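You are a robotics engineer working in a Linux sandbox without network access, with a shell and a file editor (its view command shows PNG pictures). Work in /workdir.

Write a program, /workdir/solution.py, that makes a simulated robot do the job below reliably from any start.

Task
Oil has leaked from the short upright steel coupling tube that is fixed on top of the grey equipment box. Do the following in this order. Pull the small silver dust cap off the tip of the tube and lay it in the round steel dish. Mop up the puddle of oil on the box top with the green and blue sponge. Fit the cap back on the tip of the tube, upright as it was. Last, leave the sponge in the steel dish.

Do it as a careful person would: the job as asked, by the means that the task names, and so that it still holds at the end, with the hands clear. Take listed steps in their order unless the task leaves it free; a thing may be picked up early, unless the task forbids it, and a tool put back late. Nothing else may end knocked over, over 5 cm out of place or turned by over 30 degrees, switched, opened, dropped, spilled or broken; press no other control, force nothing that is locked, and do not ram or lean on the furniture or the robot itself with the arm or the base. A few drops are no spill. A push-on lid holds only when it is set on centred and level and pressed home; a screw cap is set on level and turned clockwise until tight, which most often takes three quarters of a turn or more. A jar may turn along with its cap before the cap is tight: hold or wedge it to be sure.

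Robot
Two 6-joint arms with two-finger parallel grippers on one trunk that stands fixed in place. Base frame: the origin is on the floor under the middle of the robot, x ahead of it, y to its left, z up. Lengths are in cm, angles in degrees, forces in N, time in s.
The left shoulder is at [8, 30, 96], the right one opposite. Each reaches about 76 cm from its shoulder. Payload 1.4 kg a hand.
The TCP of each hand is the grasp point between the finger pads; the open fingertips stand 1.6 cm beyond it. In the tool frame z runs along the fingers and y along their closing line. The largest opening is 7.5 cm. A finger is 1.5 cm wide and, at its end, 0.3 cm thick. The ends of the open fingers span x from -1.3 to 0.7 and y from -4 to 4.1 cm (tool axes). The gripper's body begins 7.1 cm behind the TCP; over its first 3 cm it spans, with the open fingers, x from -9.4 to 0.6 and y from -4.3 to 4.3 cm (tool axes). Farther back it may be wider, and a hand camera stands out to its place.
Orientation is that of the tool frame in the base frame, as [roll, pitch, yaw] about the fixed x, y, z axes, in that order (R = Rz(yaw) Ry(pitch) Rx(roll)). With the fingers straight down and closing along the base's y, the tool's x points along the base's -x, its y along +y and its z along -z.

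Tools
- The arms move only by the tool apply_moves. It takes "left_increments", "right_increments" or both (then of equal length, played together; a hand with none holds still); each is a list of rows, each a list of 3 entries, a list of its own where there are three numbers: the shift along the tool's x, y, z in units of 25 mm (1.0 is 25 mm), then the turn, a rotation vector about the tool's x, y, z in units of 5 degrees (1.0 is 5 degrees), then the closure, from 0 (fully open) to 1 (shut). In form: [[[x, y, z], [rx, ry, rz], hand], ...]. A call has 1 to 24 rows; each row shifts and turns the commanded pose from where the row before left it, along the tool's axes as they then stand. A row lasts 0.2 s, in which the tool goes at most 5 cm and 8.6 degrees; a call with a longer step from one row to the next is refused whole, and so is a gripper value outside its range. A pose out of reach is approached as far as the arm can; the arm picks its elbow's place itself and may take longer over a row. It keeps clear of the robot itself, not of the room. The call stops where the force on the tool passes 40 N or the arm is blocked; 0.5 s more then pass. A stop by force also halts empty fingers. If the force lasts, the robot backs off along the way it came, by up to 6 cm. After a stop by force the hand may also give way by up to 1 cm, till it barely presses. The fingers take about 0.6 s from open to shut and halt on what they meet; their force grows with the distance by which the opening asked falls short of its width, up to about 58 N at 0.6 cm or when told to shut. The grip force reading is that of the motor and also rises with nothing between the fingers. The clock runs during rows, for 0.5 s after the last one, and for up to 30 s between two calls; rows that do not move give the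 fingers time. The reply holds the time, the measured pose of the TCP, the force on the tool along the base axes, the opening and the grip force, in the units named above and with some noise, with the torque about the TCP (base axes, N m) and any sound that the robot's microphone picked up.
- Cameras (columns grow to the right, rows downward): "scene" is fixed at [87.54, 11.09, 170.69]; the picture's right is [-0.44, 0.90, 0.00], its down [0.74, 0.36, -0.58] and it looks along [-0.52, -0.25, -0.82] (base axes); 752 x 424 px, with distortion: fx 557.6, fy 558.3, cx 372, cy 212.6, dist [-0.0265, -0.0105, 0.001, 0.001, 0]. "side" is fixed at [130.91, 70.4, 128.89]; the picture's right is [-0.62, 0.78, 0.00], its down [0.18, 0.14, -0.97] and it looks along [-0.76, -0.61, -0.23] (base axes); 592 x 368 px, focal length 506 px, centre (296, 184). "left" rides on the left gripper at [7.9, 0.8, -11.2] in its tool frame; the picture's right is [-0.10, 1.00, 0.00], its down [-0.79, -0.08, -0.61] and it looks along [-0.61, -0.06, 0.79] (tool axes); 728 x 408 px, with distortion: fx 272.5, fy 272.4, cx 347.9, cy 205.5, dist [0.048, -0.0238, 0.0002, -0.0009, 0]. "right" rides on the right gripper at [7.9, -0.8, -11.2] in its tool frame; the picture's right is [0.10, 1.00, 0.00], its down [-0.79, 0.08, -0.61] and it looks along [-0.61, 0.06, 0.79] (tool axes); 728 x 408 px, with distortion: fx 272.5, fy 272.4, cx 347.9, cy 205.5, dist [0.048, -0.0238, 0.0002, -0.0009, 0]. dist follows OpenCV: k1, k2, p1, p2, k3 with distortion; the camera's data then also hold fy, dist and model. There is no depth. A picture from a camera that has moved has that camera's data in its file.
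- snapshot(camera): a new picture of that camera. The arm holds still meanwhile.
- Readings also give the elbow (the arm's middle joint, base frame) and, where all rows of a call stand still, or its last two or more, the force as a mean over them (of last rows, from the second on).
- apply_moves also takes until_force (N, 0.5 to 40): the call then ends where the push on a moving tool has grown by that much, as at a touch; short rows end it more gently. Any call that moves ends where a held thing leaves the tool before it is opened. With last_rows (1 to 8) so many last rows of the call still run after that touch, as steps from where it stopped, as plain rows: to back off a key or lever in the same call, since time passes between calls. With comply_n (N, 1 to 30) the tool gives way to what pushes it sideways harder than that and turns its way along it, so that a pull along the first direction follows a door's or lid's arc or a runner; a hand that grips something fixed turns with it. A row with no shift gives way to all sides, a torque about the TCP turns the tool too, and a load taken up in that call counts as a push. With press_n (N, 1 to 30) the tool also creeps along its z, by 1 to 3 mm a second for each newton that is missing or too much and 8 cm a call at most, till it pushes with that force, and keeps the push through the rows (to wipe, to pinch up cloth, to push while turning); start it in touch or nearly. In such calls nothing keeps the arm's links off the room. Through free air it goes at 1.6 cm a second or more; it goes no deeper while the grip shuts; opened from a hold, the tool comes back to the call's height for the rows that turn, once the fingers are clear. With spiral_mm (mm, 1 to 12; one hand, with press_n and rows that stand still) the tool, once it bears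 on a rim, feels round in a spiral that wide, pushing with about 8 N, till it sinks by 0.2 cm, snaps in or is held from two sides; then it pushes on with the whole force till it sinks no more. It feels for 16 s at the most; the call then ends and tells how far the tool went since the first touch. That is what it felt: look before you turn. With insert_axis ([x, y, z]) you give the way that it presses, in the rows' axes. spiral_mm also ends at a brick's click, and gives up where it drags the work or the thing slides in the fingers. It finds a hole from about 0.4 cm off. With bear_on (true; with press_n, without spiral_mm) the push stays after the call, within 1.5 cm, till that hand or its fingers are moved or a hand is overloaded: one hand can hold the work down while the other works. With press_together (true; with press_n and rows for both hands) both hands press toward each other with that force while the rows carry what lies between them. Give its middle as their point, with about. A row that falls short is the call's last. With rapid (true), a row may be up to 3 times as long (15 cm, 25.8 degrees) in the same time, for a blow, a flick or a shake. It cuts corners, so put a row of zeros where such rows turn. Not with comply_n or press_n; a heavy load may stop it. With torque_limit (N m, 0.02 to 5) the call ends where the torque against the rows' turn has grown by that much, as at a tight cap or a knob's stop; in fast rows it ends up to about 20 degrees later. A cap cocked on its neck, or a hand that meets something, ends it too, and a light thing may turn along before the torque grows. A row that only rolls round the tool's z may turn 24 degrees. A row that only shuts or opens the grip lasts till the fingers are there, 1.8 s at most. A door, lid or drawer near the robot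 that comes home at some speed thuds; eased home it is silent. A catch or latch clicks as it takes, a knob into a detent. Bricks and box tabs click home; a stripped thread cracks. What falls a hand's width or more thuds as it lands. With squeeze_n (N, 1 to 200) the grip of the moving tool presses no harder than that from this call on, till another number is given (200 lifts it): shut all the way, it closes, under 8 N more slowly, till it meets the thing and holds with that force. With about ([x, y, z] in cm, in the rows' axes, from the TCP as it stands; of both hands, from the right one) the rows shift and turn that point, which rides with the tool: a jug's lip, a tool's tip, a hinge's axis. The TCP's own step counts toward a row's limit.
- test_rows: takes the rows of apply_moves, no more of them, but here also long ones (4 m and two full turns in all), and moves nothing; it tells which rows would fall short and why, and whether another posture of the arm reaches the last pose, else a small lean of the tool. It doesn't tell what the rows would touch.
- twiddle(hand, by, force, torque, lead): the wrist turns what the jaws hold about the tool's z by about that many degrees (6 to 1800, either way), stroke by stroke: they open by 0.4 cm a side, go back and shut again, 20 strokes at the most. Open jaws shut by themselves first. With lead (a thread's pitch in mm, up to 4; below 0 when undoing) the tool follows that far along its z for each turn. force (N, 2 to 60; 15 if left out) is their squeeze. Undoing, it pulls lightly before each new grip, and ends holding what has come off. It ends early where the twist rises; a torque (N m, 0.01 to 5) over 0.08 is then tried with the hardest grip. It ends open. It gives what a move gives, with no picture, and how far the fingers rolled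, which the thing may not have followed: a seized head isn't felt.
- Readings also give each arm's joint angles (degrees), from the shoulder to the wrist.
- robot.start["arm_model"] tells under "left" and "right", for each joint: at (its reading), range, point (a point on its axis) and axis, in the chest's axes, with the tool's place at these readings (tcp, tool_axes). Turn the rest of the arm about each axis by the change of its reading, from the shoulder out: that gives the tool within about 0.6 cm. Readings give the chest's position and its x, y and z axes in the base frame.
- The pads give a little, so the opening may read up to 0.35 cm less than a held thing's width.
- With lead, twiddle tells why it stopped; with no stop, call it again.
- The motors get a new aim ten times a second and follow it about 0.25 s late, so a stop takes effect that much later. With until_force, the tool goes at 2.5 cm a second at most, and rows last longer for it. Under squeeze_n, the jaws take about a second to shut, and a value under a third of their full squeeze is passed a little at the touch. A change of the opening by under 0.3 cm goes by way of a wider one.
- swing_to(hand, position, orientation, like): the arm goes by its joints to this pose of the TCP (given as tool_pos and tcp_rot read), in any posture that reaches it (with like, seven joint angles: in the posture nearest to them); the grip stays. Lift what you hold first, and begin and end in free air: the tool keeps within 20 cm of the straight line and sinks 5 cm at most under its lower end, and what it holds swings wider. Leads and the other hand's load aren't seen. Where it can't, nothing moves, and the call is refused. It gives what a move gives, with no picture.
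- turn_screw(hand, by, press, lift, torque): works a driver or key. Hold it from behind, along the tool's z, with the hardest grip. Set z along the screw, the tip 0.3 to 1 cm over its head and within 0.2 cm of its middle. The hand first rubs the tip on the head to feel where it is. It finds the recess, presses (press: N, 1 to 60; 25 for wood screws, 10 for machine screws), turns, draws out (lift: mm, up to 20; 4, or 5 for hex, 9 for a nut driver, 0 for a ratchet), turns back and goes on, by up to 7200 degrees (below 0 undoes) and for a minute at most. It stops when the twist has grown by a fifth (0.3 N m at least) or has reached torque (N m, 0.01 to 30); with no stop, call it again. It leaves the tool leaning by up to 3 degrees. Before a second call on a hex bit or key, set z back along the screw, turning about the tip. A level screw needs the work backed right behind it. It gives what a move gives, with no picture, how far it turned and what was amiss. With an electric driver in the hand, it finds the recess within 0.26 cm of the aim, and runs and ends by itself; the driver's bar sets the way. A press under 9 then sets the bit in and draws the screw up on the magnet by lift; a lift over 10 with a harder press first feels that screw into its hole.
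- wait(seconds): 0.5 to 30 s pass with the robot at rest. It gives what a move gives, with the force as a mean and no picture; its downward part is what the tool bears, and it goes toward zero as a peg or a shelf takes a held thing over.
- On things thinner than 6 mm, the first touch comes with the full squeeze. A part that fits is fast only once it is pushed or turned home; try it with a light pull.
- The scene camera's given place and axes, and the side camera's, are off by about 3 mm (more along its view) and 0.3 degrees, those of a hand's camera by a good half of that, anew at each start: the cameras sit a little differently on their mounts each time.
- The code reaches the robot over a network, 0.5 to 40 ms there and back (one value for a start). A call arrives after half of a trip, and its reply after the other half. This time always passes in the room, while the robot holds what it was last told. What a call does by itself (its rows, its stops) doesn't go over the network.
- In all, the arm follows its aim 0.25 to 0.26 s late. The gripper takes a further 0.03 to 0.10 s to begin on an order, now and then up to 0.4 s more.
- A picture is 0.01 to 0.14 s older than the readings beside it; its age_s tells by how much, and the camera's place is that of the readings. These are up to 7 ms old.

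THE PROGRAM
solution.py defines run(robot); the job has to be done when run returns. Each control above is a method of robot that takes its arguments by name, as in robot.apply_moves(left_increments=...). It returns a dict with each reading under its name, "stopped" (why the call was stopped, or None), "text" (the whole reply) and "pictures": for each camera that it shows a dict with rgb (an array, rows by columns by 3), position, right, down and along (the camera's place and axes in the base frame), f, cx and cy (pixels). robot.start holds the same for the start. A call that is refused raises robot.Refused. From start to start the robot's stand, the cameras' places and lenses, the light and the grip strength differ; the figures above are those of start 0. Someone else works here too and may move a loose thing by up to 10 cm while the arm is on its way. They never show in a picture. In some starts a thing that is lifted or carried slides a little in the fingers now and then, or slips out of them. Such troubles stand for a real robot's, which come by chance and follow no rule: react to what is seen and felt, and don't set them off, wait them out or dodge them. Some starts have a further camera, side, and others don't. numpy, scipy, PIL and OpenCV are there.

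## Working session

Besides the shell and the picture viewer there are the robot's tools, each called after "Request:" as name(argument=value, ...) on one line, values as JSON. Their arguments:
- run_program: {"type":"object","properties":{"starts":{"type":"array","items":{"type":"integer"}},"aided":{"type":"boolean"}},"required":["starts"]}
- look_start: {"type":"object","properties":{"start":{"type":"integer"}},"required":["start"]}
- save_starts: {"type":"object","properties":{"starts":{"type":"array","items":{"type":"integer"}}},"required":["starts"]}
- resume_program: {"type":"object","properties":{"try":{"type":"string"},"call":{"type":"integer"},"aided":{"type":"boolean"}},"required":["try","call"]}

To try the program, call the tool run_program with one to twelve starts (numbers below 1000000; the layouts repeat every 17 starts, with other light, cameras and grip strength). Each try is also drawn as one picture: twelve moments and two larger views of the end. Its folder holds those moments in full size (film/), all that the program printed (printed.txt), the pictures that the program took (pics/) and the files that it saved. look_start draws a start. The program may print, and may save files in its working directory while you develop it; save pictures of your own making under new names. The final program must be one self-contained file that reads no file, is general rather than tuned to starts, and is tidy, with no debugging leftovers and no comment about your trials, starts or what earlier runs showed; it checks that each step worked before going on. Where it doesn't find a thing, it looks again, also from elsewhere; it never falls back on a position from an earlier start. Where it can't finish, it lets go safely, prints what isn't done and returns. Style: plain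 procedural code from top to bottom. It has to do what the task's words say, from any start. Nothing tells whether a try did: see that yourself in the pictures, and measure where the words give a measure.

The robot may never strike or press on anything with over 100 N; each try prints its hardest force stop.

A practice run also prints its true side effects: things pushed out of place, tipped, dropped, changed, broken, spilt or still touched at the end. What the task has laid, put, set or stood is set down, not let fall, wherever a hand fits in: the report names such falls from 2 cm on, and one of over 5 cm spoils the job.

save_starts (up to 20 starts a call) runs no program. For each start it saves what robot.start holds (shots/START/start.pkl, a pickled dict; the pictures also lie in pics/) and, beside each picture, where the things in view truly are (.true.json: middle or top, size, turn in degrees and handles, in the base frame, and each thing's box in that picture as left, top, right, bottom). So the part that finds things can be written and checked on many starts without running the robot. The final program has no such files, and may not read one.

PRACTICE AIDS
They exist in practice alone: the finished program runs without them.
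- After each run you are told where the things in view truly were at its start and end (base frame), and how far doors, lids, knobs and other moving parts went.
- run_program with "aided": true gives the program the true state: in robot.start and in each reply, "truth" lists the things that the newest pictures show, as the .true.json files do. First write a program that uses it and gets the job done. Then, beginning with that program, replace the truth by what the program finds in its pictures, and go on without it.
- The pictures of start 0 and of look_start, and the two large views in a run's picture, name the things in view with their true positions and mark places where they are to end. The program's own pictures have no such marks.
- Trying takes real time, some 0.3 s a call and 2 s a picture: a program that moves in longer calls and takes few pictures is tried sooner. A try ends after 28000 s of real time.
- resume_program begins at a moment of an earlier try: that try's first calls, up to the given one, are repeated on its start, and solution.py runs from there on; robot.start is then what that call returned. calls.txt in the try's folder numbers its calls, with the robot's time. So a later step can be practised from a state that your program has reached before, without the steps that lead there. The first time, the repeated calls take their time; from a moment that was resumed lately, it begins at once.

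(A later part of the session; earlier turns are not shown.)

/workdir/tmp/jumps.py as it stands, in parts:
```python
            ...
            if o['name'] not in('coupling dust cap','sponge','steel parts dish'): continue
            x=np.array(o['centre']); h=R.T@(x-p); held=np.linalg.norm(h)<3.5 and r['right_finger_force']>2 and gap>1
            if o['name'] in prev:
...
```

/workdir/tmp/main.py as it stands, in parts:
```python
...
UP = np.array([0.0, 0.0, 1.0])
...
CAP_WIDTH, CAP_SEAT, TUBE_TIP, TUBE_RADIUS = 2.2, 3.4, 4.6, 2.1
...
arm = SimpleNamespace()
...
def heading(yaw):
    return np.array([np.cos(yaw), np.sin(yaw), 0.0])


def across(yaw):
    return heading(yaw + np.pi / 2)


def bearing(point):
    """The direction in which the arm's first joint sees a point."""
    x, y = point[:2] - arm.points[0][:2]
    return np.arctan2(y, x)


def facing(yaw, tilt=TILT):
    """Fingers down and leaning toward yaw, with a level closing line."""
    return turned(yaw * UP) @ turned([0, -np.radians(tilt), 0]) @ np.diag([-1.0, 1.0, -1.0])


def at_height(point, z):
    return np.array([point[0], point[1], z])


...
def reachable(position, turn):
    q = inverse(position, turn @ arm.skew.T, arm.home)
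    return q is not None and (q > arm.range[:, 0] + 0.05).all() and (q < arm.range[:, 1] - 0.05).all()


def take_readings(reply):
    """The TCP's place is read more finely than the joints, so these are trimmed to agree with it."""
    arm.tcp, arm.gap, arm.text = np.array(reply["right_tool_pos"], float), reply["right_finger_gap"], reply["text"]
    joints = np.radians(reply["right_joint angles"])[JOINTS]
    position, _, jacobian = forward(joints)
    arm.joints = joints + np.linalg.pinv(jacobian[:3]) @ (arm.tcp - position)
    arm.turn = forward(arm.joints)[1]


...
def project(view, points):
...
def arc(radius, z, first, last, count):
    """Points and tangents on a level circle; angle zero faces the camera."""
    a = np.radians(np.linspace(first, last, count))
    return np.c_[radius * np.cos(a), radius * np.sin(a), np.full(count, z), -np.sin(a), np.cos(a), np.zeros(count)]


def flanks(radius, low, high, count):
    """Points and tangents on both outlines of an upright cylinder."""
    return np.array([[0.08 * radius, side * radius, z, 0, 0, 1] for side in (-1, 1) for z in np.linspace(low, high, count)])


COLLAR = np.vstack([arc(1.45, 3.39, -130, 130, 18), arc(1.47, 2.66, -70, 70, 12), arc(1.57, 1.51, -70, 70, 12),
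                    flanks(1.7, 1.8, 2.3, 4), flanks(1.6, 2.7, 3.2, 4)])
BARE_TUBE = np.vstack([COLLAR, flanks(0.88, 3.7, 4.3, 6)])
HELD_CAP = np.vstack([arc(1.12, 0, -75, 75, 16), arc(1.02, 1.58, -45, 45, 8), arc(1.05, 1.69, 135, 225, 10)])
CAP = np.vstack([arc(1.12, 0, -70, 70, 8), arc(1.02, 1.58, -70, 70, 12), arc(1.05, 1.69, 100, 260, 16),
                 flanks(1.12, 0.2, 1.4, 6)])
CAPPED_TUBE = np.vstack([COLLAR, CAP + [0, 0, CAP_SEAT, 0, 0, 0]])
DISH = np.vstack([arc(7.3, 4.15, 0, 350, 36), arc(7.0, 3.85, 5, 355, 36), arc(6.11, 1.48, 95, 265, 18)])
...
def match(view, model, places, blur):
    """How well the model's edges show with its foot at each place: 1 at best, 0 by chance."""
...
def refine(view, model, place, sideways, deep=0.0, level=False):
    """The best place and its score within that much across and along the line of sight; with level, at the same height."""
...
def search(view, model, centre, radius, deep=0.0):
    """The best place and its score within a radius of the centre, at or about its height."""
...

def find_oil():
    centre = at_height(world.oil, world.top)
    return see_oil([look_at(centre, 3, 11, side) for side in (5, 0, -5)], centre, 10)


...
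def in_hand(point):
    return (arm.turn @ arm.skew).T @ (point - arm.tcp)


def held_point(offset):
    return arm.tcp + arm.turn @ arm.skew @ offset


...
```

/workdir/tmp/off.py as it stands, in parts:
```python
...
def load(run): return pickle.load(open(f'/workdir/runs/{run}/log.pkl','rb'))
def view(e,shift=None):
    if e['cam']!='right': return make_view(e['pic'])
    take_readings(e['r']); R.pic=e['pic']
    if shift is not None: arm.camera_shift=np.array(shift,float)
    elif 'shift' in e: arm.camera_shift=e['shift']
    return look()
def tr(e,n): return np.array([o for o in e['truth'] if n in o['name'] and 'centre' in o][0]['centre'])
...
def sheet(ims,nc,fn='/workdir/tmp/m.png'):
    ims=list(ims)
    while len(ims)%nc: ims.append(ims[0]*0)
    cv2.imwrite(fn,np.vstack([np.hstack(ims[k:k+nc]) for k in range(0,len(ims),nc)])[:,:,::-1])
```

```bash
cd /workdir && sed -n '/== pick_cap_up/,/== leave/p' runs/011_start16/trace.txt | cut -c1-170 | sed 's/ sponge\[.*//; s/ gap [^ ]*//' | awk '/nudge/{if($0~/-[12]\.[0-9]* *\]|  2\. *\]|2\.\]/){print last; print}; next} /^      #/{last=$0; next} /shot|move|grasp/{print last; last=""} {print}' | grep -v '^$' | cut -c5- | head -120
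```

```text
ick_cap_up
ind_dish
  #89 t157.1 [41.01, 7.23, 97.29] [-177.5, 28.5, -132.3]  cap[43.2, 10.0, 88.8]/0
move [40.9   7.09 97.46]  err [ 0.11  0.14 -0.17]
shot 23 right find_dish<pick_cap_up
search ['DISH'] -> ([43.63 10.03 86.85], 0.56)
search ['CAP'] -> ([43.43 10.1  88.39], 0.48)
  #91 t160.4 [43.02, 9.68, 97.43] [-178.3, 29.1, -132.4]  cap[43.2, 10.0, 88.8]/0
move [43.02  9.67 97.44]  err [ 0.    0.01 -0.01]
shot 24 right pick_cap_up
search ['CAP'] -> ([43.36  9.82 88.39], 0.59)
  #93 t163.1 [42.91, 9.52, 93.25] [-178.7, 28.8, -132.5]  cap[43.2, 10.0, 88.8]/0
move [42.95  9.38 93.44]  err [-0.04  0.14 -0.19]
shot 25 right pick_cap_up
search ['CAP'] -> ([43.41  9.76 88.39], 0.47)
  #95 t165.3 [42.92, 9.45, 90.1] [-178.3, 29.3, -132.5]  cap[43.2, 10.0, 88.8]/0
move [43.    9.33 90.44]  err [-0.08  0.12 -0.34]
  #103 t172.9 [42.94, 9.24, 90.43] [-178.3, 28.9, -132.7]  cap[43.2, 10.0, 88.8]/0
shot 26 right pick_cap_up
search ['CAP'] -> ([43.34  9.65 88.39], 0.43)
  #105 t174.9 [42.92, 9.28, 90.44] [-178.3, 29.0, -132.6]  cap[43.2, 10.0, 88.9]/0
grasp [] -> True
  #106 t177.6 [42.93, 9.28, 94.71] [-178.3, 28.6, -132.6]  cap[43.2, 10.0, 93.1]/0
move [42.92  9.28 95.02]  err [ 0.01  0.   -0.31]
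shot 27 right pick_cap_up
refine ['HELD_CAP'] -> ([43.32  9.72 92.73], 0.31)
it_cap
  #109 t184.2 [54.32, -21.27, 94.91] [-178.5, 29.2, -169.2]  cap[55.1, -21.0, 93.7]/1
move [ 54.54 -21.42  95.02]  err [-0.22  0.15 -0.11]
shot 28 right fit_cap
refine ['BARE_TUBE'] -> ([ 55.15 -21.55  86.46], 0.69)
refine ['HELD_CAP'] -> ([ 54.91 -21.24  92.86], 0.39)
  #111 t185.6 [54.55, -21.5, 94.07] [-178.4, 29.8, -169.5]  cap[55.3, -21.2, 92.9]/1
nudge [ 0.19 -0.24 -1.05]
  #118 t192.0 [54.52, -21.61, 93.49] [-178.4, 29.7, -169.6]  cap[55.3, -21.4, 92.3]/1
shot 29 right fit_cap
refine ['BARE_TUBE'] -> ([ 55.15 -21.54  86.46], 0.68)
refine ['HELD_CAP'] -> ([ 55.11 -21.58  91.42], 0.43)
  #120 t194.6 [55.08, -21.53, 93.19] [-178.4, 32.3, -169.7]  cap[56.0, -21.3, 92.1]/1
nudge [-0.   -0.   -1.77]
  #120 t194.6 [55.08, -21.53, 93.19] [-178.4, 32.3, -169.7]  cap[56.0, -21.3, 92.1]/1
shot 30 right fit_cap
  #122 t196.6 [54.49, -21.69, 93.82] [-178.4, 30.0, -169.7]  cap[55.3, -21.5, 92.6]/1
nudge [0. 0. 2.]
  #122 t196.6 [54.49, -21.69, 93.82] [-178.4, 30.0, -169.7]  cap[55.3, -21.5, 92.6]/1
shot 31 right fit_cap
refine ['BARE_TUBE'] -> ([ 55.16 -21.57  86.46], 0.69)
refine ['HELD_CAP'] -> ([ 55.15 -21.61  91.87], 0.33)
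  #125 t198.5 [54.37, -21.7, 93.46] [-178.5, 29.7, -169.7]  cap[55.2, -21.5, 92.3]/1
shot 32 right fit_cap
refine ['BARE_TUBE'] -> ([ 55.13 -21.56  86.43], 0.69)
refine ['HELD_CAP'] -> ([ 55.02 -21.62  91.51], 0.34)
  #127 t201.3 [54.64, -21.7, 93.07] [-178.4, 31.2, -169.8]  cap[55.4, -21.5, 92.0]/7
nudge [-0.   -0.   -1.88]
  #127 t201.3 [54.64, -21.7, 93.07] [-178.4, 31.2, -169.8]  cap[55.4, -21.5, 92.0]/7
shot 33 right fit_cap
  #129 t203.2 [54.42, -21.74, 93.7] [-178.4, 30.0, -169.8]  cap[55.2, -21.6, 92.6]/9
nudge [0. 0. 2.]
  #129 t203.2 [54.42, -21.74, 93.7] [-178.4, 30.0, -169.8]  cap[55.2, -21.6, 92.6]/9
shot 34 right fit_cap
refine ['BARE_TUBE'] -> ([ 55.16 -21.5   86.48], 0.68)
refine ['HELD_CAP'] -> ([ 55.07 -21.57  91.78], 0.25)
  #138 t210.7 [54.65, -21.72, 93.39] [-178.4, 30.2, -169.8]  cap[55.4, -21.5, 92.2]/9
shot 35 right fit_cap
refine ['BARE_TUBE'] -> ([ 55.14 -21.51  86.45], 0.67)
refine ['HELD_CAP'] -> ([ 55.31 -21.69  91.41], 0.28)
  #140 t211.7 [54.64, -21.53, 93.6] [-178.5, 30.2, -169.6]  cap[55.4, -21.5, 92.4]/9
shot 36 right fit_cap
refine ['BARE_TUBE'] -> ([ 55.09 -21.34  86.45], 0.68)
refine ['HELD_CAP'] -> ([ 55.32 -21.49  91.66], 0.28)
  #144 t214.5 [54.59, -21.4, 93.45] [-178.4, 30.1, -169.4]  cap[55.3, -21.4, 92.3]/9
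shot 37 right fit_cap
refine ['BARE_TUBE'] -> ([ 55.11 -21.34  86.47], 0.67)
refine ['HELD_CAP'] -> ([ 55.16 -21.38  91.32], 0.24)
  #148 t219.1 [55.32, -21.15, 93.1] [-178.4, 32.3, -169.3]  cap[56.1, -21.1, 92.0]/7
nudge [-0.   -0.   -1.65]
  #148 t219.1 [55.32, -21.15, 93.1] [-178.4, 32.3, -169.3]  cap[56.1, -21.1, 92.0]/7
shot 38 right fit_cap
  #150 t221.0 [54.82, -21.19, 94.25] [-178.5, 30.7, -169.2]  cap[55.6, -21.2, 93.1]/8
nudge [0. 0. 2.]
  #150 t221.0 [54.82, -21.19, 94.25] [-178.5, 30.7, -169.2]  cap[55.6, -21.2, 93.1]/8
shot 39 right fit_cap
refine ['BARE_TUBE'] -> ([ 55.14 -21.39  86.48], 0.65)
refine ['HELD_CAP'] -> ([ 55.56 -21.12  92.41], 0.25)
  #159 t228.9 [54.01, -21.55, 93.48] [-178.5, 28.5, -169.4]  cap[54.7, -21.3, 92.3]/10
shot 40 right fit_cap
refine ['BARE_TUBE'] -> ([ 55.14 -21.57  86.43], 0.65)
refine ['HELD_CAP'] -> ([ 54.67 -21.26  91.68], 0.26)
  #168 t236.3 [54.29, -21.94, 93.39] [-178.8, 29.5, -170.0]  cap[55.1, -21.7, 92.2]/9
shot 41 right fit_cap
refine ['BARE_TUBE'] -> ([ 55.11 -21.56  86.41], 0.67)
refine ['HELD_CAP'] -> ([ 55.05 -22.06  91.56], 0.31)
  #177 t243.9 [54.23, -21.47, 93.38] [-177.8, 29.6, -168.9]  cap[55.0, -21.5, 92.2]/9
shot 42 right fit_cap
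refine ['BARE_TUBE'] -> ([ 55.07 -21.28  86.43], 0.68)
refine ['HELD_CAP'] -> ([ 54.91 -21.23  91.54], 0.25)
  #183 t250.4 [54.23, -21.45, 92.1] [-177.8, 30.0, -168.9]  cap[55.0, -21.5, 91.0]/9
nudge [-0.   -0.   -1.91]
  #183 t250.4 [54.23, -21.45, 92.1] [-177.8, 30.0, -168.9]  cap[55.0, -21.5, 91.0]/9
shot 43 right fit_cap
  #185 t251.8 [54.28, -21.54, 92.12] [-177.8, 29.1, -169.0]  cap[55.0, -21.5, 91.0]/9
move [ 54.23 -21.45  92.  ] {'push': 3} err [ 0.05 -0.09  0.12]
  #186 t253.3 [54.25, -21.53, 92.1] [-177.8, 29.0, -169.0]  cap[55.0, -21.5, 91.0]/9
move [ 54.23 -21.45  92.  ] {'push': 6} err [ 0.02 -0.08  0.1 ]
  #187 t255.0 [54.2, -21.48, 92.01] [-177.7, 28.8, -169.0]  cap[55.0, -21.5, 91.0]/9
move [ 54.23 -21.45  92.  ] {'push': 9} err [-0.03 -0.03  0.01]
  #188 t256.9 [54.13, -21.52, 91.97] [-177.8, 28.8, -169.0]  cap[55.0, -21.5, 91.0]/9
move [ 54.23 -21.45  92.  ] {'push': 12} err [-0.1  -0.07 -0.03]
  #189 t259.1 [54.07, -21.48, 91.91] [-177.8, 28.3, -169.0]  cap[55.0, -21.5, 91.0]/8
move [ 54.23 -21.45  92.  ] {'push': 15} err [-0.16 -0.03 -0.09]
  #190 t260.2 [54.28, -21.47, 92.37] [-177.7, 29.1, -169.0]  cap[55.0, -21.5, 91.2]/8
move [ 54.23 -21.45  92.1 ]  err [ 0.05 -0.02  0.27]
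  #191 t261.5 [54.38, -21.6, 92.55] [-177.7, 29.2, -168.9]  cap[55.1, -21.5, 91.3]/8
move [ 54.23 -21.45  92.1 ] {'push': -3} err [ 0.15 -0.15  0.45]
  #194 t267.3 [54.44, -21.57, 96.21] [-177.6, 29.1, -168.9]  cap[54.9, -21.5, 91.0]/0
move [ 54.34 -21.59  96.02]  err [0.1  0.02 0.19]
shot 44 right fit_cap
refine ['CAPPED_TUBE'] -> ([ 55.12 -21.46  86.57], 0.58)
eave_sponge_in_dish
```

```bash
cd /workdir/tmp && cat > va1.py <<'E'
from off import *
import glob
rows=[]
for run in sorted(glob.glob('/workdir/runs/0[01][019]_start*')):
    run=run.split('/')[-1]
    if run[:3] not in('009','010','011'): continue
    L=load(run); F=[e for e in L if e['tag']=='fit_cap']
    if not F: continue
    P=[e for e in L if e['tag']=='pick_cap_up']; g=P[-2]; h=P[-1]
    Q=[e for e in L if e['tag']=='pull_cap_off']
    tube_true=tr(L[1],'dust cap')-[0,0,4.27]
    # size-based depth of the cap just before the grasp
    v=view(g); c0,s0=refine(v,CAP,g['world']['cap'],0.5,level=True); c1,s1=refine(v,CAP,c0,0.2,1.2)
    dcap=norm(c1-v.position)-norm(c0-v.position); lat=in_hand(c0)
    v=view(Q[2]); t0,_=refine(v,CAPPED_TUBE,Q[3]['world']['tube'],0.3); t1,_=refine(v,CAP,t0+CAP_SEAT*UP,0.2,1.2)
    dcap_tube=norm(t1-v.position)-norm(t0+CAP_SEAT*UP-v.position)
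    out=[]
    for e in F[:2]:
        v=view(e); w=e['world']; yaw=bearing(w['tube']); fr=np.array([heading(yaw),across(yaw),UP])
        T,_=refine(v,BARE_TUBE,w['tube'],0.7); T2,_=refine(v,BARE_TUBE,T,0.2,1.0)
        C,sc=refine(v,HELD_CAP,held_point(w['held']),0.4); C2,_=refine(v,HELD_CAP,C,0.2,1.0)
        d=tr(e,'dust cap')-[0,0,.85]-tube_true
        err=fr@(C-T-d); r=fr@((C-v.position)/norm(C-v.position))
        out.append(np.r_[err,err@r,norm(T2-v.position)-norm(T-v.position),norm(C2-v.position)-norm(C-v.position),norm(C-held_point(w['held']))])
    o=np.mean(out,0); rows.append(np.r_[o,dcap,dcap_tube])
    print(f'{run:12}',o,f'dcap {dcap:.2f} dcap_tube {dcap_tube:.2f} ray',r,'tries',open(f'/workdir/runs/{run}/trace.txt').read().count('nudge [0. 0. 2.]')+1, 'zc-top',round(g['world']['cap'][2]-w['top']-1.4,2),'zc-dish',round(g['world']['cap'][2]-w['dish'][2]-1.4,2))
A=np.array(rows); print(A.mean(0),A.std(0))
for name,x in dict(cur=A[:,3],cap=A[:,3]+A[:,7],captube=A[:,3]+A[:,7]-A[:,4],capcap=A[:,3]+A[:,7]-A[:,8],held=A[:,3]+A[:,5]-A[:,4],half=A[:,3]+(A[:,7]-A[:,4])/2).items(): print(name,x.mean().round(2),x.std().round(2),x)
E
python va1.py
```

```text
009_start0   [ 0.11 -0.03 -0.02  0.1  -0.11  0.06  0.13] dcap 0.07 dcap_tube 0.63 ray [ 0.86  0.06 -0.5 ] tries 1 zc-top 0.15 zc-dish -0.16
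010_start2   [-0.15  0.04  0.07 -0.16 -0.21  0.17  0.43] dcap 0.90 dcap_tube 0.47 ray [ 0.85  0.07 -0.53] tries 3 zc-top 0.65 zc-dish 0.43
010_start3   [-0.13 -0.02  0.12 -0.18 -0.18  0.38  0.2 ] dcap 0.53 dcap_tube 0.50 ray [ 0.84  0.05 -0.54] tries 1 zc-top 0.08 zc-dish 0.15
010_start4   [ 0.04  0.03  0.04  0.01 -0.12  0.14  0.07] dcap 0.07 dcap_tube 0.00 ray [ 0.87  0.06 -0.49] tries 2 zc-top 0.24 zc-dish -0.12
010_start5   [ 0.02  0.01 -0.01  0.03 -0.18  0.08  0.11] dcap -0.10 dcap_tube 0.47 ray [ 0.87  0.05 -0.5 ] tries 2 zc-top 0.37 zc-dish -0.14
010_start6   [ 0.17 -0.02 -0.1   0.19 -0.11 -0.11  0.08] dcap 0.00 dcap_tube 0.63 ray [ 0.86  0.05 -0.51] tries 1 zc-top 0.25 zc-dish -0.04
011_start10  [ 0.12  0.02  0.02  0.09 -0.25  0.04  0.02] dcap 0.13 dcap_tube 0.67 ray [ 0.86  0.04 -0.51] tries 1 zc-top 0.23 zc-dish -0.06
011_start12  [ 0.08  0.04  0.01  0.06 -0.22  0.24  0.07] dcap 0.33 dcap_tube 0.50 ray [ 0.85  0.04 -0.52] tries 1 zc-top 0.23 zc-dish -0.11
011_start13  [ 0.18 -0.01 -0.09  0.2  -0.11  0.21  0.14] dcap 0.40 dcap_tube 0.53 ray [ 0.86  0.05 -0.5 ] tries 1 zc-top 0.21 zc-dish -0.05
011_start14  [ 0.   -0.    0.03 -0.01 -0.24  0.17  0.08] dcap -0.07 dcap_tube 0.50 ray [ 0.87  0.07 -0.5 ] tries 1 zc-top 0.25 zc-dish -0.09
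011_start15  [ 0.11  0.04 -0.07  0.13 -0.01  0.31  0.08] dcap 0.37 dcap_tube 0.60 ray [ 0.86  0.05 -0.51] tries 1 zc-top 0.37 zc-dish 0.0
011_start16  [-0.36 -0.11  0.17 -0.4  -0.01  0.72  0.07] dcap 0.60 dcap_tube 0.37 ray [ 0.86  0.05 -0.51] tries 4 zc-top 0.53 zc-dish 0.14
011_start7   [ 0.12 -0.01 -0.02  0.11 -0.1   0.13  0.15] dcap -0.63 dcap_tube 0.47 ray [ 0.86  0.05 -0.51] tries 2 zc-top 0.31 zc-dish -0.03
011_start8   [ 0.26  0.02 -0.11  0.28 -0.22  0.01  0.11] dcap 0.40 dcap_tube 0.50 ray [ 0.86  0.06 -0.5 ] tries 1 zc-top 0.33 zc-dish -0.1
[ 0.04 -0.    0.    0.03 -0.15  0.18  0.12  0.21  0.49] [0.15 0.04 0.08 0.17 0.07 0.19 0.09 0.36 0.16]
cur 0.03 0.17 [ 0.1  -0.16 -0.18  0.01  0.03  0.19  0.09  0.06  0.2  -0.01  0.13 -0.4   0.11  0.28]
cap 0.25 0.33 [ 0.17  0.74  0.36  0.08 -0.07  0.19  0.23  0.4   0.6  -0.08  0.5   0.2  -0.52  0.68]
captube 0.4 0.34 [ 0.28  0.95  0.54  0.21  0.11  0.3   0.48  0.62  0.72  0.16  0.51  0.22 -0.42  0.9 ]
capcap -0.24 0.34 [-0.47  0.27 -0.14  0.08 -0.54 -0.44 -0.44 -0.1   0.07 -0.58 -0.1  -0.17 -0.99  0.18]
held 0.36 0.11 [0.27 0.22 0.38 0.28 0.29 0.19 0.39 0.52 0.52 0.39 0.45 0.34 0.33 0.51]
half 0.21 0.2 [ 0.19  0.39  0.18  0.11  0.07  0.25  0.29  0.34  0.46  0.07  0.32 -0.09 -0.16  0.59]
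```

```bash
cd /workdir && cat > tmp/tries.py <<'E'
import sys,re,pickle,numpy as np
np.set_printoptions(precision=2,suppress=True)
for run in sys.argv[1:]:
    t=open(run+'/trace.txt').read()
    if '== fit_cap' not in t: continue
    home=np.array(eval(re.search(r'cap(\[.*?\])',t).group(1)))
    lines=t[t.index('== fit_cap'):].split('\n'); calls=[]; out=[]
    for i,l in enumerate(lines):
        m=re.match(r' +#(\d+) t[\d.]+ (\[.*?\]) (\[.*?\]).*cap(\[.*?\])/(\d+)',l)
        if m: calls.append((int(m[1]),np.array(eval(m[2])),eval(m[3]),np.array(eval(m[4]))-home,m[5]))
        if l.startswith('    nudge') and lines[i+1].startswith('    shot') and not lines[i+2].startswith('    refine'):
            a,b=calls[-2:]; out.append(f'{a[3]}>{b[3]}/{b[4]} dtcp{b[1]-a[1]}')
    push=re.search(r"snap.*\n.*'push': (\d+)",t)
    print(run[5:],' ; '.join(out),'snap@',push and push[1],'pop@',re.search(r"pop.*\n.*'push': (-\d+)",t)[1])
E
python tmp/tries.py runs/009* runs/010* runs/011*
cd tmp; cat > reach.py <<'E'
from off import *
print(np.degrees(arm.range), arm.points)
for z in (89,90.5,92,93.5,95.5,97.5,100):
    print(z,[ (r,next((t for t in range(-30,75,2) if reachable(at_height(arm.points[0]+r*heading(.7),z),facing(.7,t))),None)) for r in (35,40,45,48,50,52,54,56,58,60,62)])
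for z in (89,95):
  for r in (38,44,50):
    print(z,r,[(d,[t for t in range(-45,61,15) if reachable(at_height(arm.points[0]+r*heading(.4),z),facing(.4+np.radians(d),t))]) for d in (-90,-45,45,90)])
E
python reach.py
```

```text
009_start0 [-0.1 -0.1  1.7]>[0.  0.  0.1]/1 dtcp[ 0.12  0.02 -1.54] snap@ 12 pop@ -9
010_start2 [0.1 0.  1.5]>[0.3 0.  1.2]/0 dtcp[ 0.17 -0.03 -0.37] ; [-0.1 -0.1  1.5]>[0.3 0.  1.2]/0 dtcp[ 0.36  0.13 -0.34] ; [0.3 0.  1.6]>[0.  0.  0.1]/1 dtcp[-0.22 -0.03 -1.53] ; [0. 0. 0.]>[0. 0. 0.]/0 dtcp[0.13 0.16 0.13] snap@ 12 pop@ -3
010_start3 [0.1 0.  1.4]>[0.  0.  0.1]/0 dtcp[-0.05  0.05 -1.32] snap@ 12 pop@ -6
010_start4 [-0.1  0.   1.7]>[0.3 0.  1.2]/2 dtcp[ 0.38  0.01 -0.59] ; [-0.1  0.   1.6]>[0.  0.  0.1]/1 dtcp[ 0.13 -0.04 -1.56] ; [0. 0. 0.]>[0. 0. 0.]/0 dtcp[-0.02  0.02 -0.07] snap@ 12 pop@ -6
010_start5 [0.  0.  1.8]>[0.2 0.  1.2]/3 dtcp[ 0.21  0.05 -0.62] ; [-0.2 -0.1  1.7]>[0.  0.  0.1]/2 dtcp[ 0.22  0.05 -1.6 ] ; [0. 0. 0.]>[0. 0. 0.]/0 dtcp[-0.18  0.   -0.02] snap@ 9 pop@ -6
010_start6 [-0.2  0.   1.8]>[0.  0.  0.1]/1 dtcp[ 0.18  0.03 -1.73] snap@ 9 pop@ -9
011_start10 [-0.1  0.   1.6]>[0.  0.  0.1]/1 dtcp[ 0.09 -0.02 -1.53] snap@ 12 pop@ -6
011_start12 [-0.1  0.   1.7]>[0.  0.  0.1]/0 dtcp[ 0.17  0.02 -1.58] ; [0. 0. 0.]>[0. 0. 0.]/0 dtcp[-0.04  0.34  0.15] snap@ 12 pop@ -6
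011_start13 [-0.2  0.   1.8]>[0.  0.  0.1]/1 dtcp[ 0.12  0.01 -1.69] ; [0. 0. 0.]>[0. 0. 0.]/0 dtcp[0.13 0.18 0.11] snap@ 12 pop@ -6
011_start14 [0.  0.  1.6]>[0.  0.  0.1]/2 dtcp[ 0.02  0.01 -1.52] snap@ 12 pop@ -9
011_start15 [-0.1  0.   1.7]>[0.  0.  0.1]/2 dtcp[ 0.04  0.02 -1.59] ; [0. 0. 0.]>[0. 0. 0.]/0 dtcp[0.31 0.36 0.41] snap@ 12 pop@ -9
011_start16 [0.3 0.1 1.4]>[1.  0.2 1.2]/1 dtcp[ 0.56  0.08 -0.3 ] ; [0.2 0.  1.4]>[0.4 0.  1.1]/7 dtcp[ 0.27  0.   -0.39] ; [0.5 0.1 1.7]>[1.1 0.4 1.1]/7 dtcp[ 0.6   0.18 -0.62] ; [-0.1  0.   1.4]>[0.  0.  0.1]/9 dtcp[ 0.15  0.08 -1.3 ] ; [-0.1  0.   0.1]>[-0.1  0.   0.1]/0 dtcp[-0.1   0.05 -0.23] snap@ None pop@ -3
011_start7 [-0.1  0.   1.6]>[0.2 0.  1.2]/3 dtcp[ 0.25 -0.02 -0.48] ; [-0.4 -0.1  1.6]>[0.  0.  0.1]/2 dtcp[ 0.29  0.07 -1.47] ; [0. 0. 0.]>[0. 0. 0.]/0 dtcp[-0.17  0.17 -0.03] snap@ 12 pop@ -6
011_start8 [-0.2 -0.1  1.8]>[0.  0.  0.1]/2 dtcp[ 0.15  0.02 -1.76] snap@ 12 pop@ -9
[[-148.  173.]
 [ -88.  118.]
 [   2.  175.]
 [ -88.   88.]
 [   2.  178.]
 [-118.  118.]] [[  6.   -30.    91.89]
 [  8.   -30.    95.98]
 [ 19.81 -30.04 119.59]
 [ 44.06 -30.13 112.64]
 [ 48.08 -30.14 105.28]
 [ 44.16 -30.11 101.72]]
89 [(35, -16), (40, -8), (45, 0), (48, 6), (50, 10), (52, 14), (54, 20), (56, 24), (58, 28), (60, 32), (62, 38)]
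90.5 [(35, -14), (40, -6), (45, 2), (48, 8), (50, 12), (52, 16), (54, 20), (56, 24), (58, 30), (60, 34), (62, 38)]
92 [(35, -12), (40, -4), (45, 4), (48, 8), (50, 12), (52, 18), (54, 22), (56, 26), (58, 30), (60, 34), (62, 40)]
93.5 [(35, -8), (40, -2), (45, 6), (48, 10), (50, 14), (52, 18), (54, 24), (56, 28), (58, 32), (60, 36), (62, 40)]
95.5 [(35, -6), (40, 0), (45, 8), (48, 12), (50, 16), (52, 22), (54, 26), (56, 30), (58, 34), (60, 38), (62, 42)]
97.5 [(35, -2), (40, 4), (45, 10), (48, 16), (50, 20), (52, 24), (54, 28), (56, 32), (58, 36), (60, 40), (62, 44)]
100 [(35, 2), (40, 8), (45, 14), (48, 18), (50, 22), (52, 26), (54, 30), (56, 34), (58, 38), (60, 42), (62, 48)]
89 38 [(-90, [-45, -30, -15, 0, 15, 30, 45]), (-45, [-15, 0, 15, 30, 45, 60]), (45, [-15, 0, 15, 30, 45, 60]), (90, [-45, -30, -15, 0, 15, 30, 45])]
89 44 [(-90, [-45, -30, -15, 0, 15, 30, 45]), (-45, [0, 15, 30, 45, 60]), (45, [0, 15, 30, 45, 60]), (90, [-45, -30, -15, 0, 15, 30, 45])]
89 50 [(-90, []), (-45, [15, 30, 45, 60]), (45, [15, 30, 45, 60]), (90, [])]
95 38 [(-90, [-45, -30, -15, 0, 15, 30, 45]), (-45, [0, 15, 30, 45, 60]), (45, [0, 15, 30, 45, 60]), (90, [-45, -30, -15, 0, 15, 30, 45])]
95 44 [(-90, [-15, 0, 15]), (-45, [15, 30, 45, 60]), (45, [15, 30, 45, 60]), (90, [-15, 0, 15])]
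95 50 [(-90, []), (-45, [30, 45, 60]), (45, [30, 45, 60]), (90, [])]
```

```bash
cd /workdir/tmp && cat > vs1.py <<'E'
from off import *
import glob
ims=[]
for run in sorted(glob.glob('/workdir/runs/01[01]_start*')):
    run=run.split('/')[-1]; L=load(run); out=[]
    for e in L:
        if e['cam']=='right' and 2<e['r']['right_finger_gap']<2.4 and e['r']['right_finger_force']>10 and 'held' in e['world']:
            v=view(e); p=held_point(e['world']['held']); C,s=refine(v,HELD_CAP,p,0.6)
            d=(C-p)@v.axes.T; out.append(f"{e['tag'][:3]}{d[0]:+.2f}{d[1]:+.2f}({s:.1f})".replace('0.','.'))
    print(run[4:],' '.join(out[:7]))
for run in ['010_start2','010_start5','011_start8','011_start13']:
    L=load(run); O=[e for e in L if e['tag'].startswith('find_oil')]
    for e in (O[1],O[4],O[5]):
        v=view(e); c=at_height(e['world']['oil'],e['world']['top']); st=np.arange(-9,9,.05)
        P=c+np.stack(np.meshgrid(-st,-st,[0.]),-1)[:,:,0][...,[1,0,2]]
        ims.append(cv2.remap(v.rgb,project(v,P).astype(np.float32),None,cv2.INTER_LINEAR))
sheet(ims,3); im=cv2.imread('m.png'); cv2.imwrite('m.png',cv2.resize(im,None,fx=.8,fy=.8,interpolation=cv2.INTER_AREA))
E
python vs1.py
```

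```text
start1 pul+.00+.07(.5) fin-.06+.13(.5) lay-.08+.06(.3)
start2 pul-.02-.41(.5) fin+.02-.44(.5) lay-.06-.27(.3) pic-.07-.20(.3) fit+.04-.39(.6) fit+.04-.45(.5) fit+.06-.45(.4)
start3 pul-.03+.05(.6) fin-.08+.03(.4) lay-.05-.18(.4) pic-.08-.10(.3) fit+.05-.15(.6) fit+.01-.23(.5) fit+.03-.18(.5)
start4 pul-.07+.03(.5) fin-.08+.06(.5) lay+.02+.04(.4) pic-.07+.08(.4) fit-.01+.07(.5) fit+.04+.06(.5) fit-.05+.05(.5)
start5 pul+.03+.02(.5) fin+.02+.06(.5) lay+.17-.03(.3) pic+.01-.02(.2) fit+.08+.03(.4) fit+.14+.04(.5) fit+.13+.02(.4)
start6 pul+.02+.00(.5) fin-.09+.09(.5) lay-.05+.02(.3) pic+.17-.07(.2) fit-.05-.08(.5) fit-.05+.00(.6) fit-.04+.01(.5)
start10 pul+.06+.05(.5) fin+.02+.08(.5) lay-.03+.05(.3) pic+.06-.02(.3) fit+.01-.02(.4) fit+.02-.01(.5) fit+.04+.01(.6)
start11 pul-.03+.05(.4) fin-.01+.09(.5) lay+.21+.10(.2)
start12 pul-.06+.02(.3) fin+.01+.09(.5) lay-.03+.08(.4) pic-.07+.00(.3) fit-.05-.02(.5) fit-.07+.01(.5) fit-.05-.01(.6)
start13 pul-.01+.01(.5) fin-.07+.10(.5) lay-.05+.08(.3) pic+.14-.12(.3) fit+.06-.11(.5) fit+.08-.13(.6) fit+.11-.09(.6)
start14 pul-.02+.01(.5) fin-.05+.08(.5) lay-.07+.11(.3) pic+.05+.00(.3) fit+.04+.04(.4) fit+.08+.06(.4) fit+.10+.06(.5)
start15 pul+.02-.00(.5) fin-.04+.01(.5) fin+.06-.03(.5) lay-.05-.15(.2) pic-.13-.03(.5) fit-.06-.08(.5) fit-.05-.03(.5)
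start16 pul-.05+.03(.4) fin-.01-.07(.6) lay-.02-.11(.4) pic+.06+.09(.3) fit-.07-.01(.4) fit-.05-.04(.4) fit-.06+.06(.3)
start7 pul-.04-.02(.5) fin-.00+.02(.5) lay+.10+.04(.3) pic+.03-.15(.3) fit-.07-.10(.5) fit-.14-.10(.5) fit-.01-.09(.4)
start8 pul+.04+.01(.4) fin-.02+.12(.5) lay-.05+.03(.3) pic+.06+.00(.3) fit+.06-.07(.4) fit+.07-.09(.4) fit+.12-.04(.5)
start9 pul-.00+.04(.4) fin-.04+.02(.5) fin-.03+.03(.5) lay+.00+.07(.2)
```

View /workdir/tmp/m.png

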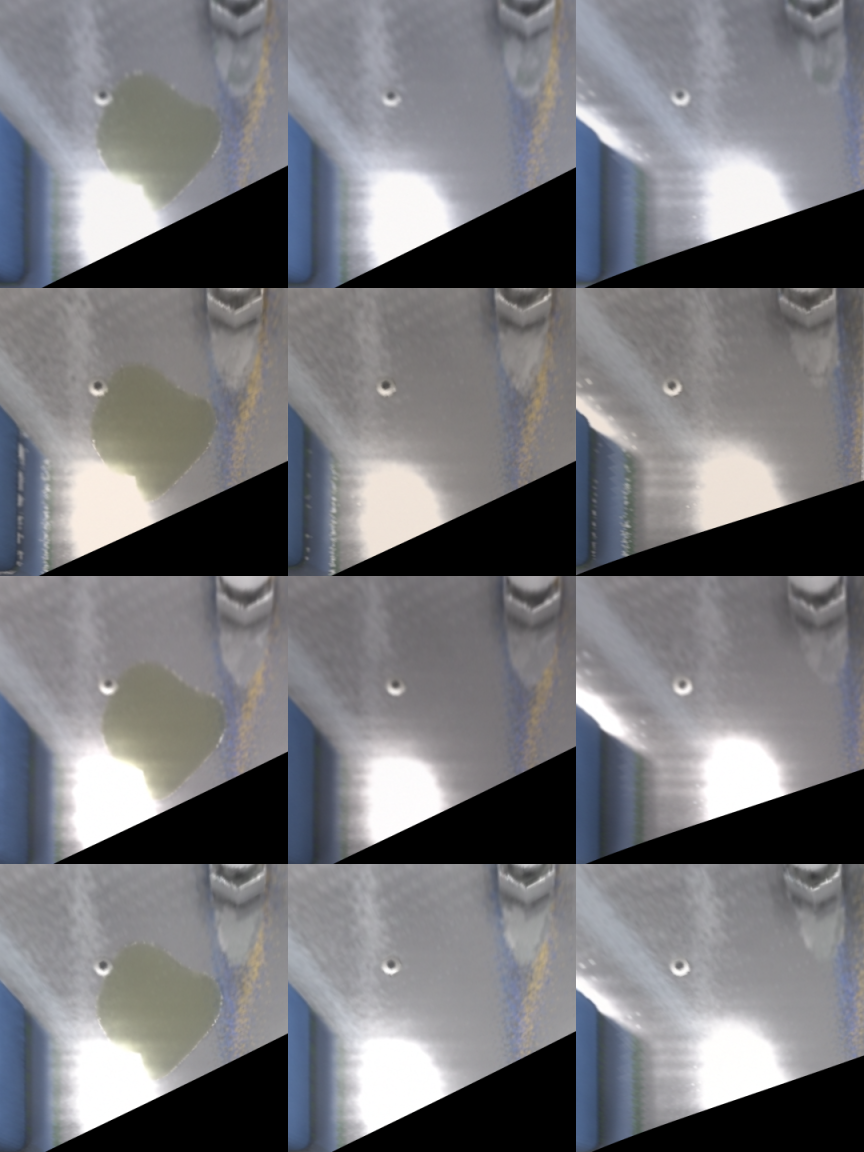

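```bash
cd /workdir/tmp && cat > va2.py <<'E'
from off import *
import glob
C=pickle.load(open('/workdir/runs/010_start2/calls.pkl','rb'))
r=[c['r'] for c in C if 'snap' in c['r']['text']][0]; print([k for k in r if not k.startswith(('left','right'))], [l for l in r['text'].split('\n') if 'snap' in l])
TIP=np.vstack([flanks(0.88,3.7,4.3,6),arc(0.85,4.6,0,330,12)])
cb=[];dish=[];gauge=[];inn=[]
for run in sorted(glob.glob('/workdir/runs/01[01]_start*')):
    run=run.split('/')[-1]; L=load(run); tube_true=tr(L[1],'dust cap')-[0,0,4.27]
    Q=[e for e in L if e['tag']=='pull_cap_off']; F=[e for e in L if e['tag']=='fit_cap']; O=[e for e in L if e['tag'].startswith('find_oil')]
    row=[]
    for e in [Q[0],O[-1]]+F[-1:]:
        v=view(e); t=e['world']['tube']
        a=search(v,CAPPED_TUBE,t,2,deep=.7); b=search(v,BARE_TUBE,t,2,deep=.7); row.append(f'{a[1]:.2f}/{b[1]:.2f}')
    P=[e for e in L if e['tag'].startswith('put_sponge<leave')]
    if P:
        e=P[0]; v=view(e); p,s=search(v,DISH,at_height(e['world']['dish'],e['world']['top']),14,deep=1.); row.append(f"dish {s:.2f} {p-e['world']['dish']}")
    print(run[4:],*row)
    for e in F[:-1]:
        d=tr(e,'dust cap')-[0,0,.85]-tube_true
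        if d[2]<4.66:
            v=view(e); w=e['world']; yaw=bearing(w['tube']); fr=np.array([heading(yaw),across(yaw),UP])
            T,st=refine(v,COLLAR,w['tube'],0.7); T2,_=refine(v,COLLAR,T,0.15,0.8); T=(T+T2)/2
            Cp,sc=refine(v,HELD_CAP,held_point(w['held']),0.6)
            G=v.position+(Cp-v.position)*(T[2]+TUBE_TIP-v.position[2])/(Cp[2]-v.position[2])
            if d[2]>4.4: print('    rim: true',fr@d,'before',fr@(Cp-T),'gauge',fr@(G-T),f'{st:.2f} {sc:.2f}')
            else: inn.append(np.r_[(Cp-T)[2],st,sc])
print(np.array(inn).T)
E
python va2.py
```

```text
['stopped', 'text', 't', 'chest position', 'chest axes', 'heard', 'truth'] ['heard: snap']
start1 0.57/0.51 0.35/0.51
start2 0.53/0.49 0.33/0.51 0.55/0.51 dish 0.36 [-0.01  0.01  0.04]
    rim: true [ 0.3  -0.05  4.62] before [ 0.29 -0.01  4.52] gauge [ 0.15 -0.02  4.6 ] 0.63 0.38
    rim: true [ 0.3  -0.05  4.62] before [ 0.33 -0.07  4.59] gauge [ 0.3  -0.07  4.6 ] 0.61 0.35
start3 0.57/0.56 0.37/0.57 0.54/0.50 dish 0.37 [ 0.02  0.05 -0.  ]
start4 0.53/0.52 0.32/0.52 0.55/0.52 dish 0.37 [-0.08  0.09  0.06]
    rim: true [ 0.3  -0.02  4.62] before [ 0.46 -0.05  4.62] gauge [ 0.51 -0.05  4.6 ] 0.61 0.52
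start5 0.54/0.55 0.38/0.55 0.55/0.54 dish 0.39 [-0.08  0.06  0.08]
    rim: true [ 0.2  -0.03  4.62] before [ 0.38 -0.01  4.63] gauge [ 0.45 -0.    4.6 ] 0.66 0.44
start6 0.59/0.53 0.36/0.55 0.54/0.54 dish 0.40 [-0.07  0.07  0.03]
start10 0.56/0.51 0.33/0.54 0.57/0.53 dish 0.36 [-0.16  0.09  0.02]
start11 0.51/0.49 0.34/0.52
start12 0.54/0.49 0.34/0.51 0.50/0.49 dish 0.37 [-0.06  0.03 -0.01]
start13 0.59/0.51 0.35/0.57 0.57/0.53 dish 0.44 [ 0.02 -0.02  0.04]
start14 0.56/0.49 0.34/0.53 0.53/0.47 dish 0.38 [-0.05  0.05 -0.03]
start15 0.58/0.55 0.34/0.54 0.55/0.54 dish 0.42 [-0.15  0.12  0.03]
start16 0.56/0.55 0.36/0.56 0.58/0.56 dish 0.37 [-0.06  0.05  0.04]
    rim: true [1.02 0.02 4.62] before [ 0.68 -0.02  4.83] gauge [ 1.12 -0.    4.6 ] 0.66 0.31
    rim: true [ 0.39 -0.07  4.52] before [ 0.19 -0.06  4.81] gauge [ 0.58 -0.04  4.6 ] 0.65 0.26
    rim: true [1.15 0.2  4.52] before [0.97 0.25 4.8 ] gauge [1.36 0.28 4.6 ] 0.67 0.26
start7 0.52/0.46 0.33/0.51 0.54/0.52 dish 0.36 [ 0.09 -0.09  0.01]
    rim: true [ 0.2  -0.01  4.62] before [0.35 0.05 4.6 ] gauge [0.35 0.05 4.6 ] 0.61 0.39
start8 0.52/0.51 0.34/0.54 0.52/0.50 dish 0.36 [-0.08  0.05  0.06]
start9 0.53/0.51 0.32/0.56
[[3.54 3.56 3.55 3.61 3.55 3.51 3.46 3.39 3.51 3.61 3.82 3.59 3.45]
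 [0.55 0.59 0.53 0.56 0.54 0.57 0.56 0.57 0.46 0.58 0.58 0.54 0.55]
 [0.43 0.5  0.45 0.52 0.47 0.58 0.57 0.58 0.49 0.51 0.37 0.54 0.48]]
```

```bash
cd /workdir/tmp && cat > va3.py <<'E'
from off import *
import glob
C=pickle.load(open('/workdir/runs/010_start2/calls.pkl','rb'))
print([c['r'].get('heard','-') for c in C if 'heard' in c['r']])
data=[];cb=[]
for run in sorted(glob.glob('/workdir/runs/01[01]_start*')):
    run=run.split('/')[-1]; L=load(run); tube_true=tr(L[1],'dust cap')-[0,0,4.27]
    Q=[e for e in L if e['tag']=='pull_cap_off']; F=[e for e in L if e['tag']=='fit_cap']; O=[e for e in L if e['tag'].startswith('find_oil')]
    if not F: continue
    row=[]
    for e in [Q[0],O[-1],F[-1]]:
        v=view(e); t,s=search(v,COLLAR,e['world']['tube'],2,deep=.7); row+= [s,refine(v,CAP,t+CAP_SEAT*UP,0.15)[1]]
    cb.append(row)
    for e in F[:3]:
        d=tr(e,'dust cap')-[0,0,.85]-tube_true
        if d[2]<4.7: break
        v=view(e); T,_=refine(v,BARE_TUBE,e['world']['tube'],0.7); T2,_=refine(v,BARE_TUBE,T,0.15,0.8)
        data.append((run,v,T2,d,held_point(e['world']['held'])))
print(np.array(cb).T)
def model(p): return np.vstack([arc(p[0],0,-75,75,16),arc(p[1],p[2],-45,45,8),arc(p[3],p[4],135,225,10)])
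def score(p): M=model(p); return np.mean([refine(v,M,T+d,0.15)[1] for _,v,T,d,_ in data])
p=np.array([1.12,1.02,1.58,1.05,1.69]); best=score(p); print(best)
for it in range(2):
  for i in range(5):
    for st in (0.03,-0.03):
        while True:
            q=p.copy(); q[i]+=st; s=score(q)
            if s>best+1e-4: p,best=q,s
            else: break
  print(p,best)
for M in (HELD_CAP,model(p)):
    E=[]
    for run,v,T,d,prior in data:
        c,_=refine(v,M,prior,0.6); c2,s=refine(v,M,c,0.15,0.9); r=(c2-v.position)/norm(c2-v.position); yaw=bearing(T)
        E.append(np.r_[(c2-T-d)@r,np.array([heading(yaw),across(yaw),UP])@(c2-T-d),s])
    E=np.array(E); print(E.mean(0),E.std(0),E[:,0])
E
python va3.py
```

```text
['pop', 'snap']
[[0.55 0.63 0.58 0.61 0.6  0.58 0.56 0.59 0.56 0.61 0.6  0.54 0.57]
 [0.51 0.5  0.47 0.46 0.54 0.5  0.52 0.57 0.55 0.53 0.51 0.51 0.45]
 [0.52 0.57 0.49 0.55 0.55 0.53 0.5  0.57 0.52 0.54 0.56 0.51 0.54]
 [0.28 0.29 0.25 0.24 0.26 0.26 0.25 0.29 0.28 0.29 0.3  0.25 0.27]
 [0.59 0.59 0.6  0.63 0.63 0.62 0.55 0.62 0.57 0.64 0.62 0.59 0.58]
 [0.5  0.48 0.51 0.45 0.45 0.51 0.45 0.48 0.49 0.46 0.6  0.47 0.47]]
0.4638013749387155
[1.06 1.02 1.55 1.02 1.69] 0.48998611443088386
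[1.06 0.99 1.52 0.99 1.69] 0.4939253639595264
[ 0.37  0.31  0.02 -0.19  0.5 ] [0.16 0.14 0.04 0.08 0.06] [ 0.56 -0.15  0.33  0.42  0.16  0.34  0.29  0.24  0.18  0.25  0.4   0.38  0.46  0.59  0.44  0.54  0.65  0.44  0.32  0.45  0.4   0.29  0.33  0.35  0.22  0.39  0.65]
[-0.02 -0.03 -0.   -0.    0.5 ] [0.13 0.11 0.04 0.07 0.06] [-0.04  0.15  0.01  0.04 -0.19 -0.14 -0.06 -0.13 -0.02 -0.2  -0.02 -0.02 -0.09  0.17 -0.18  0.04  0.07  0.04  0.12 -0.17 -0.08  0.19  0.26 -0.08 -0.28 -0.11  0.07]
```

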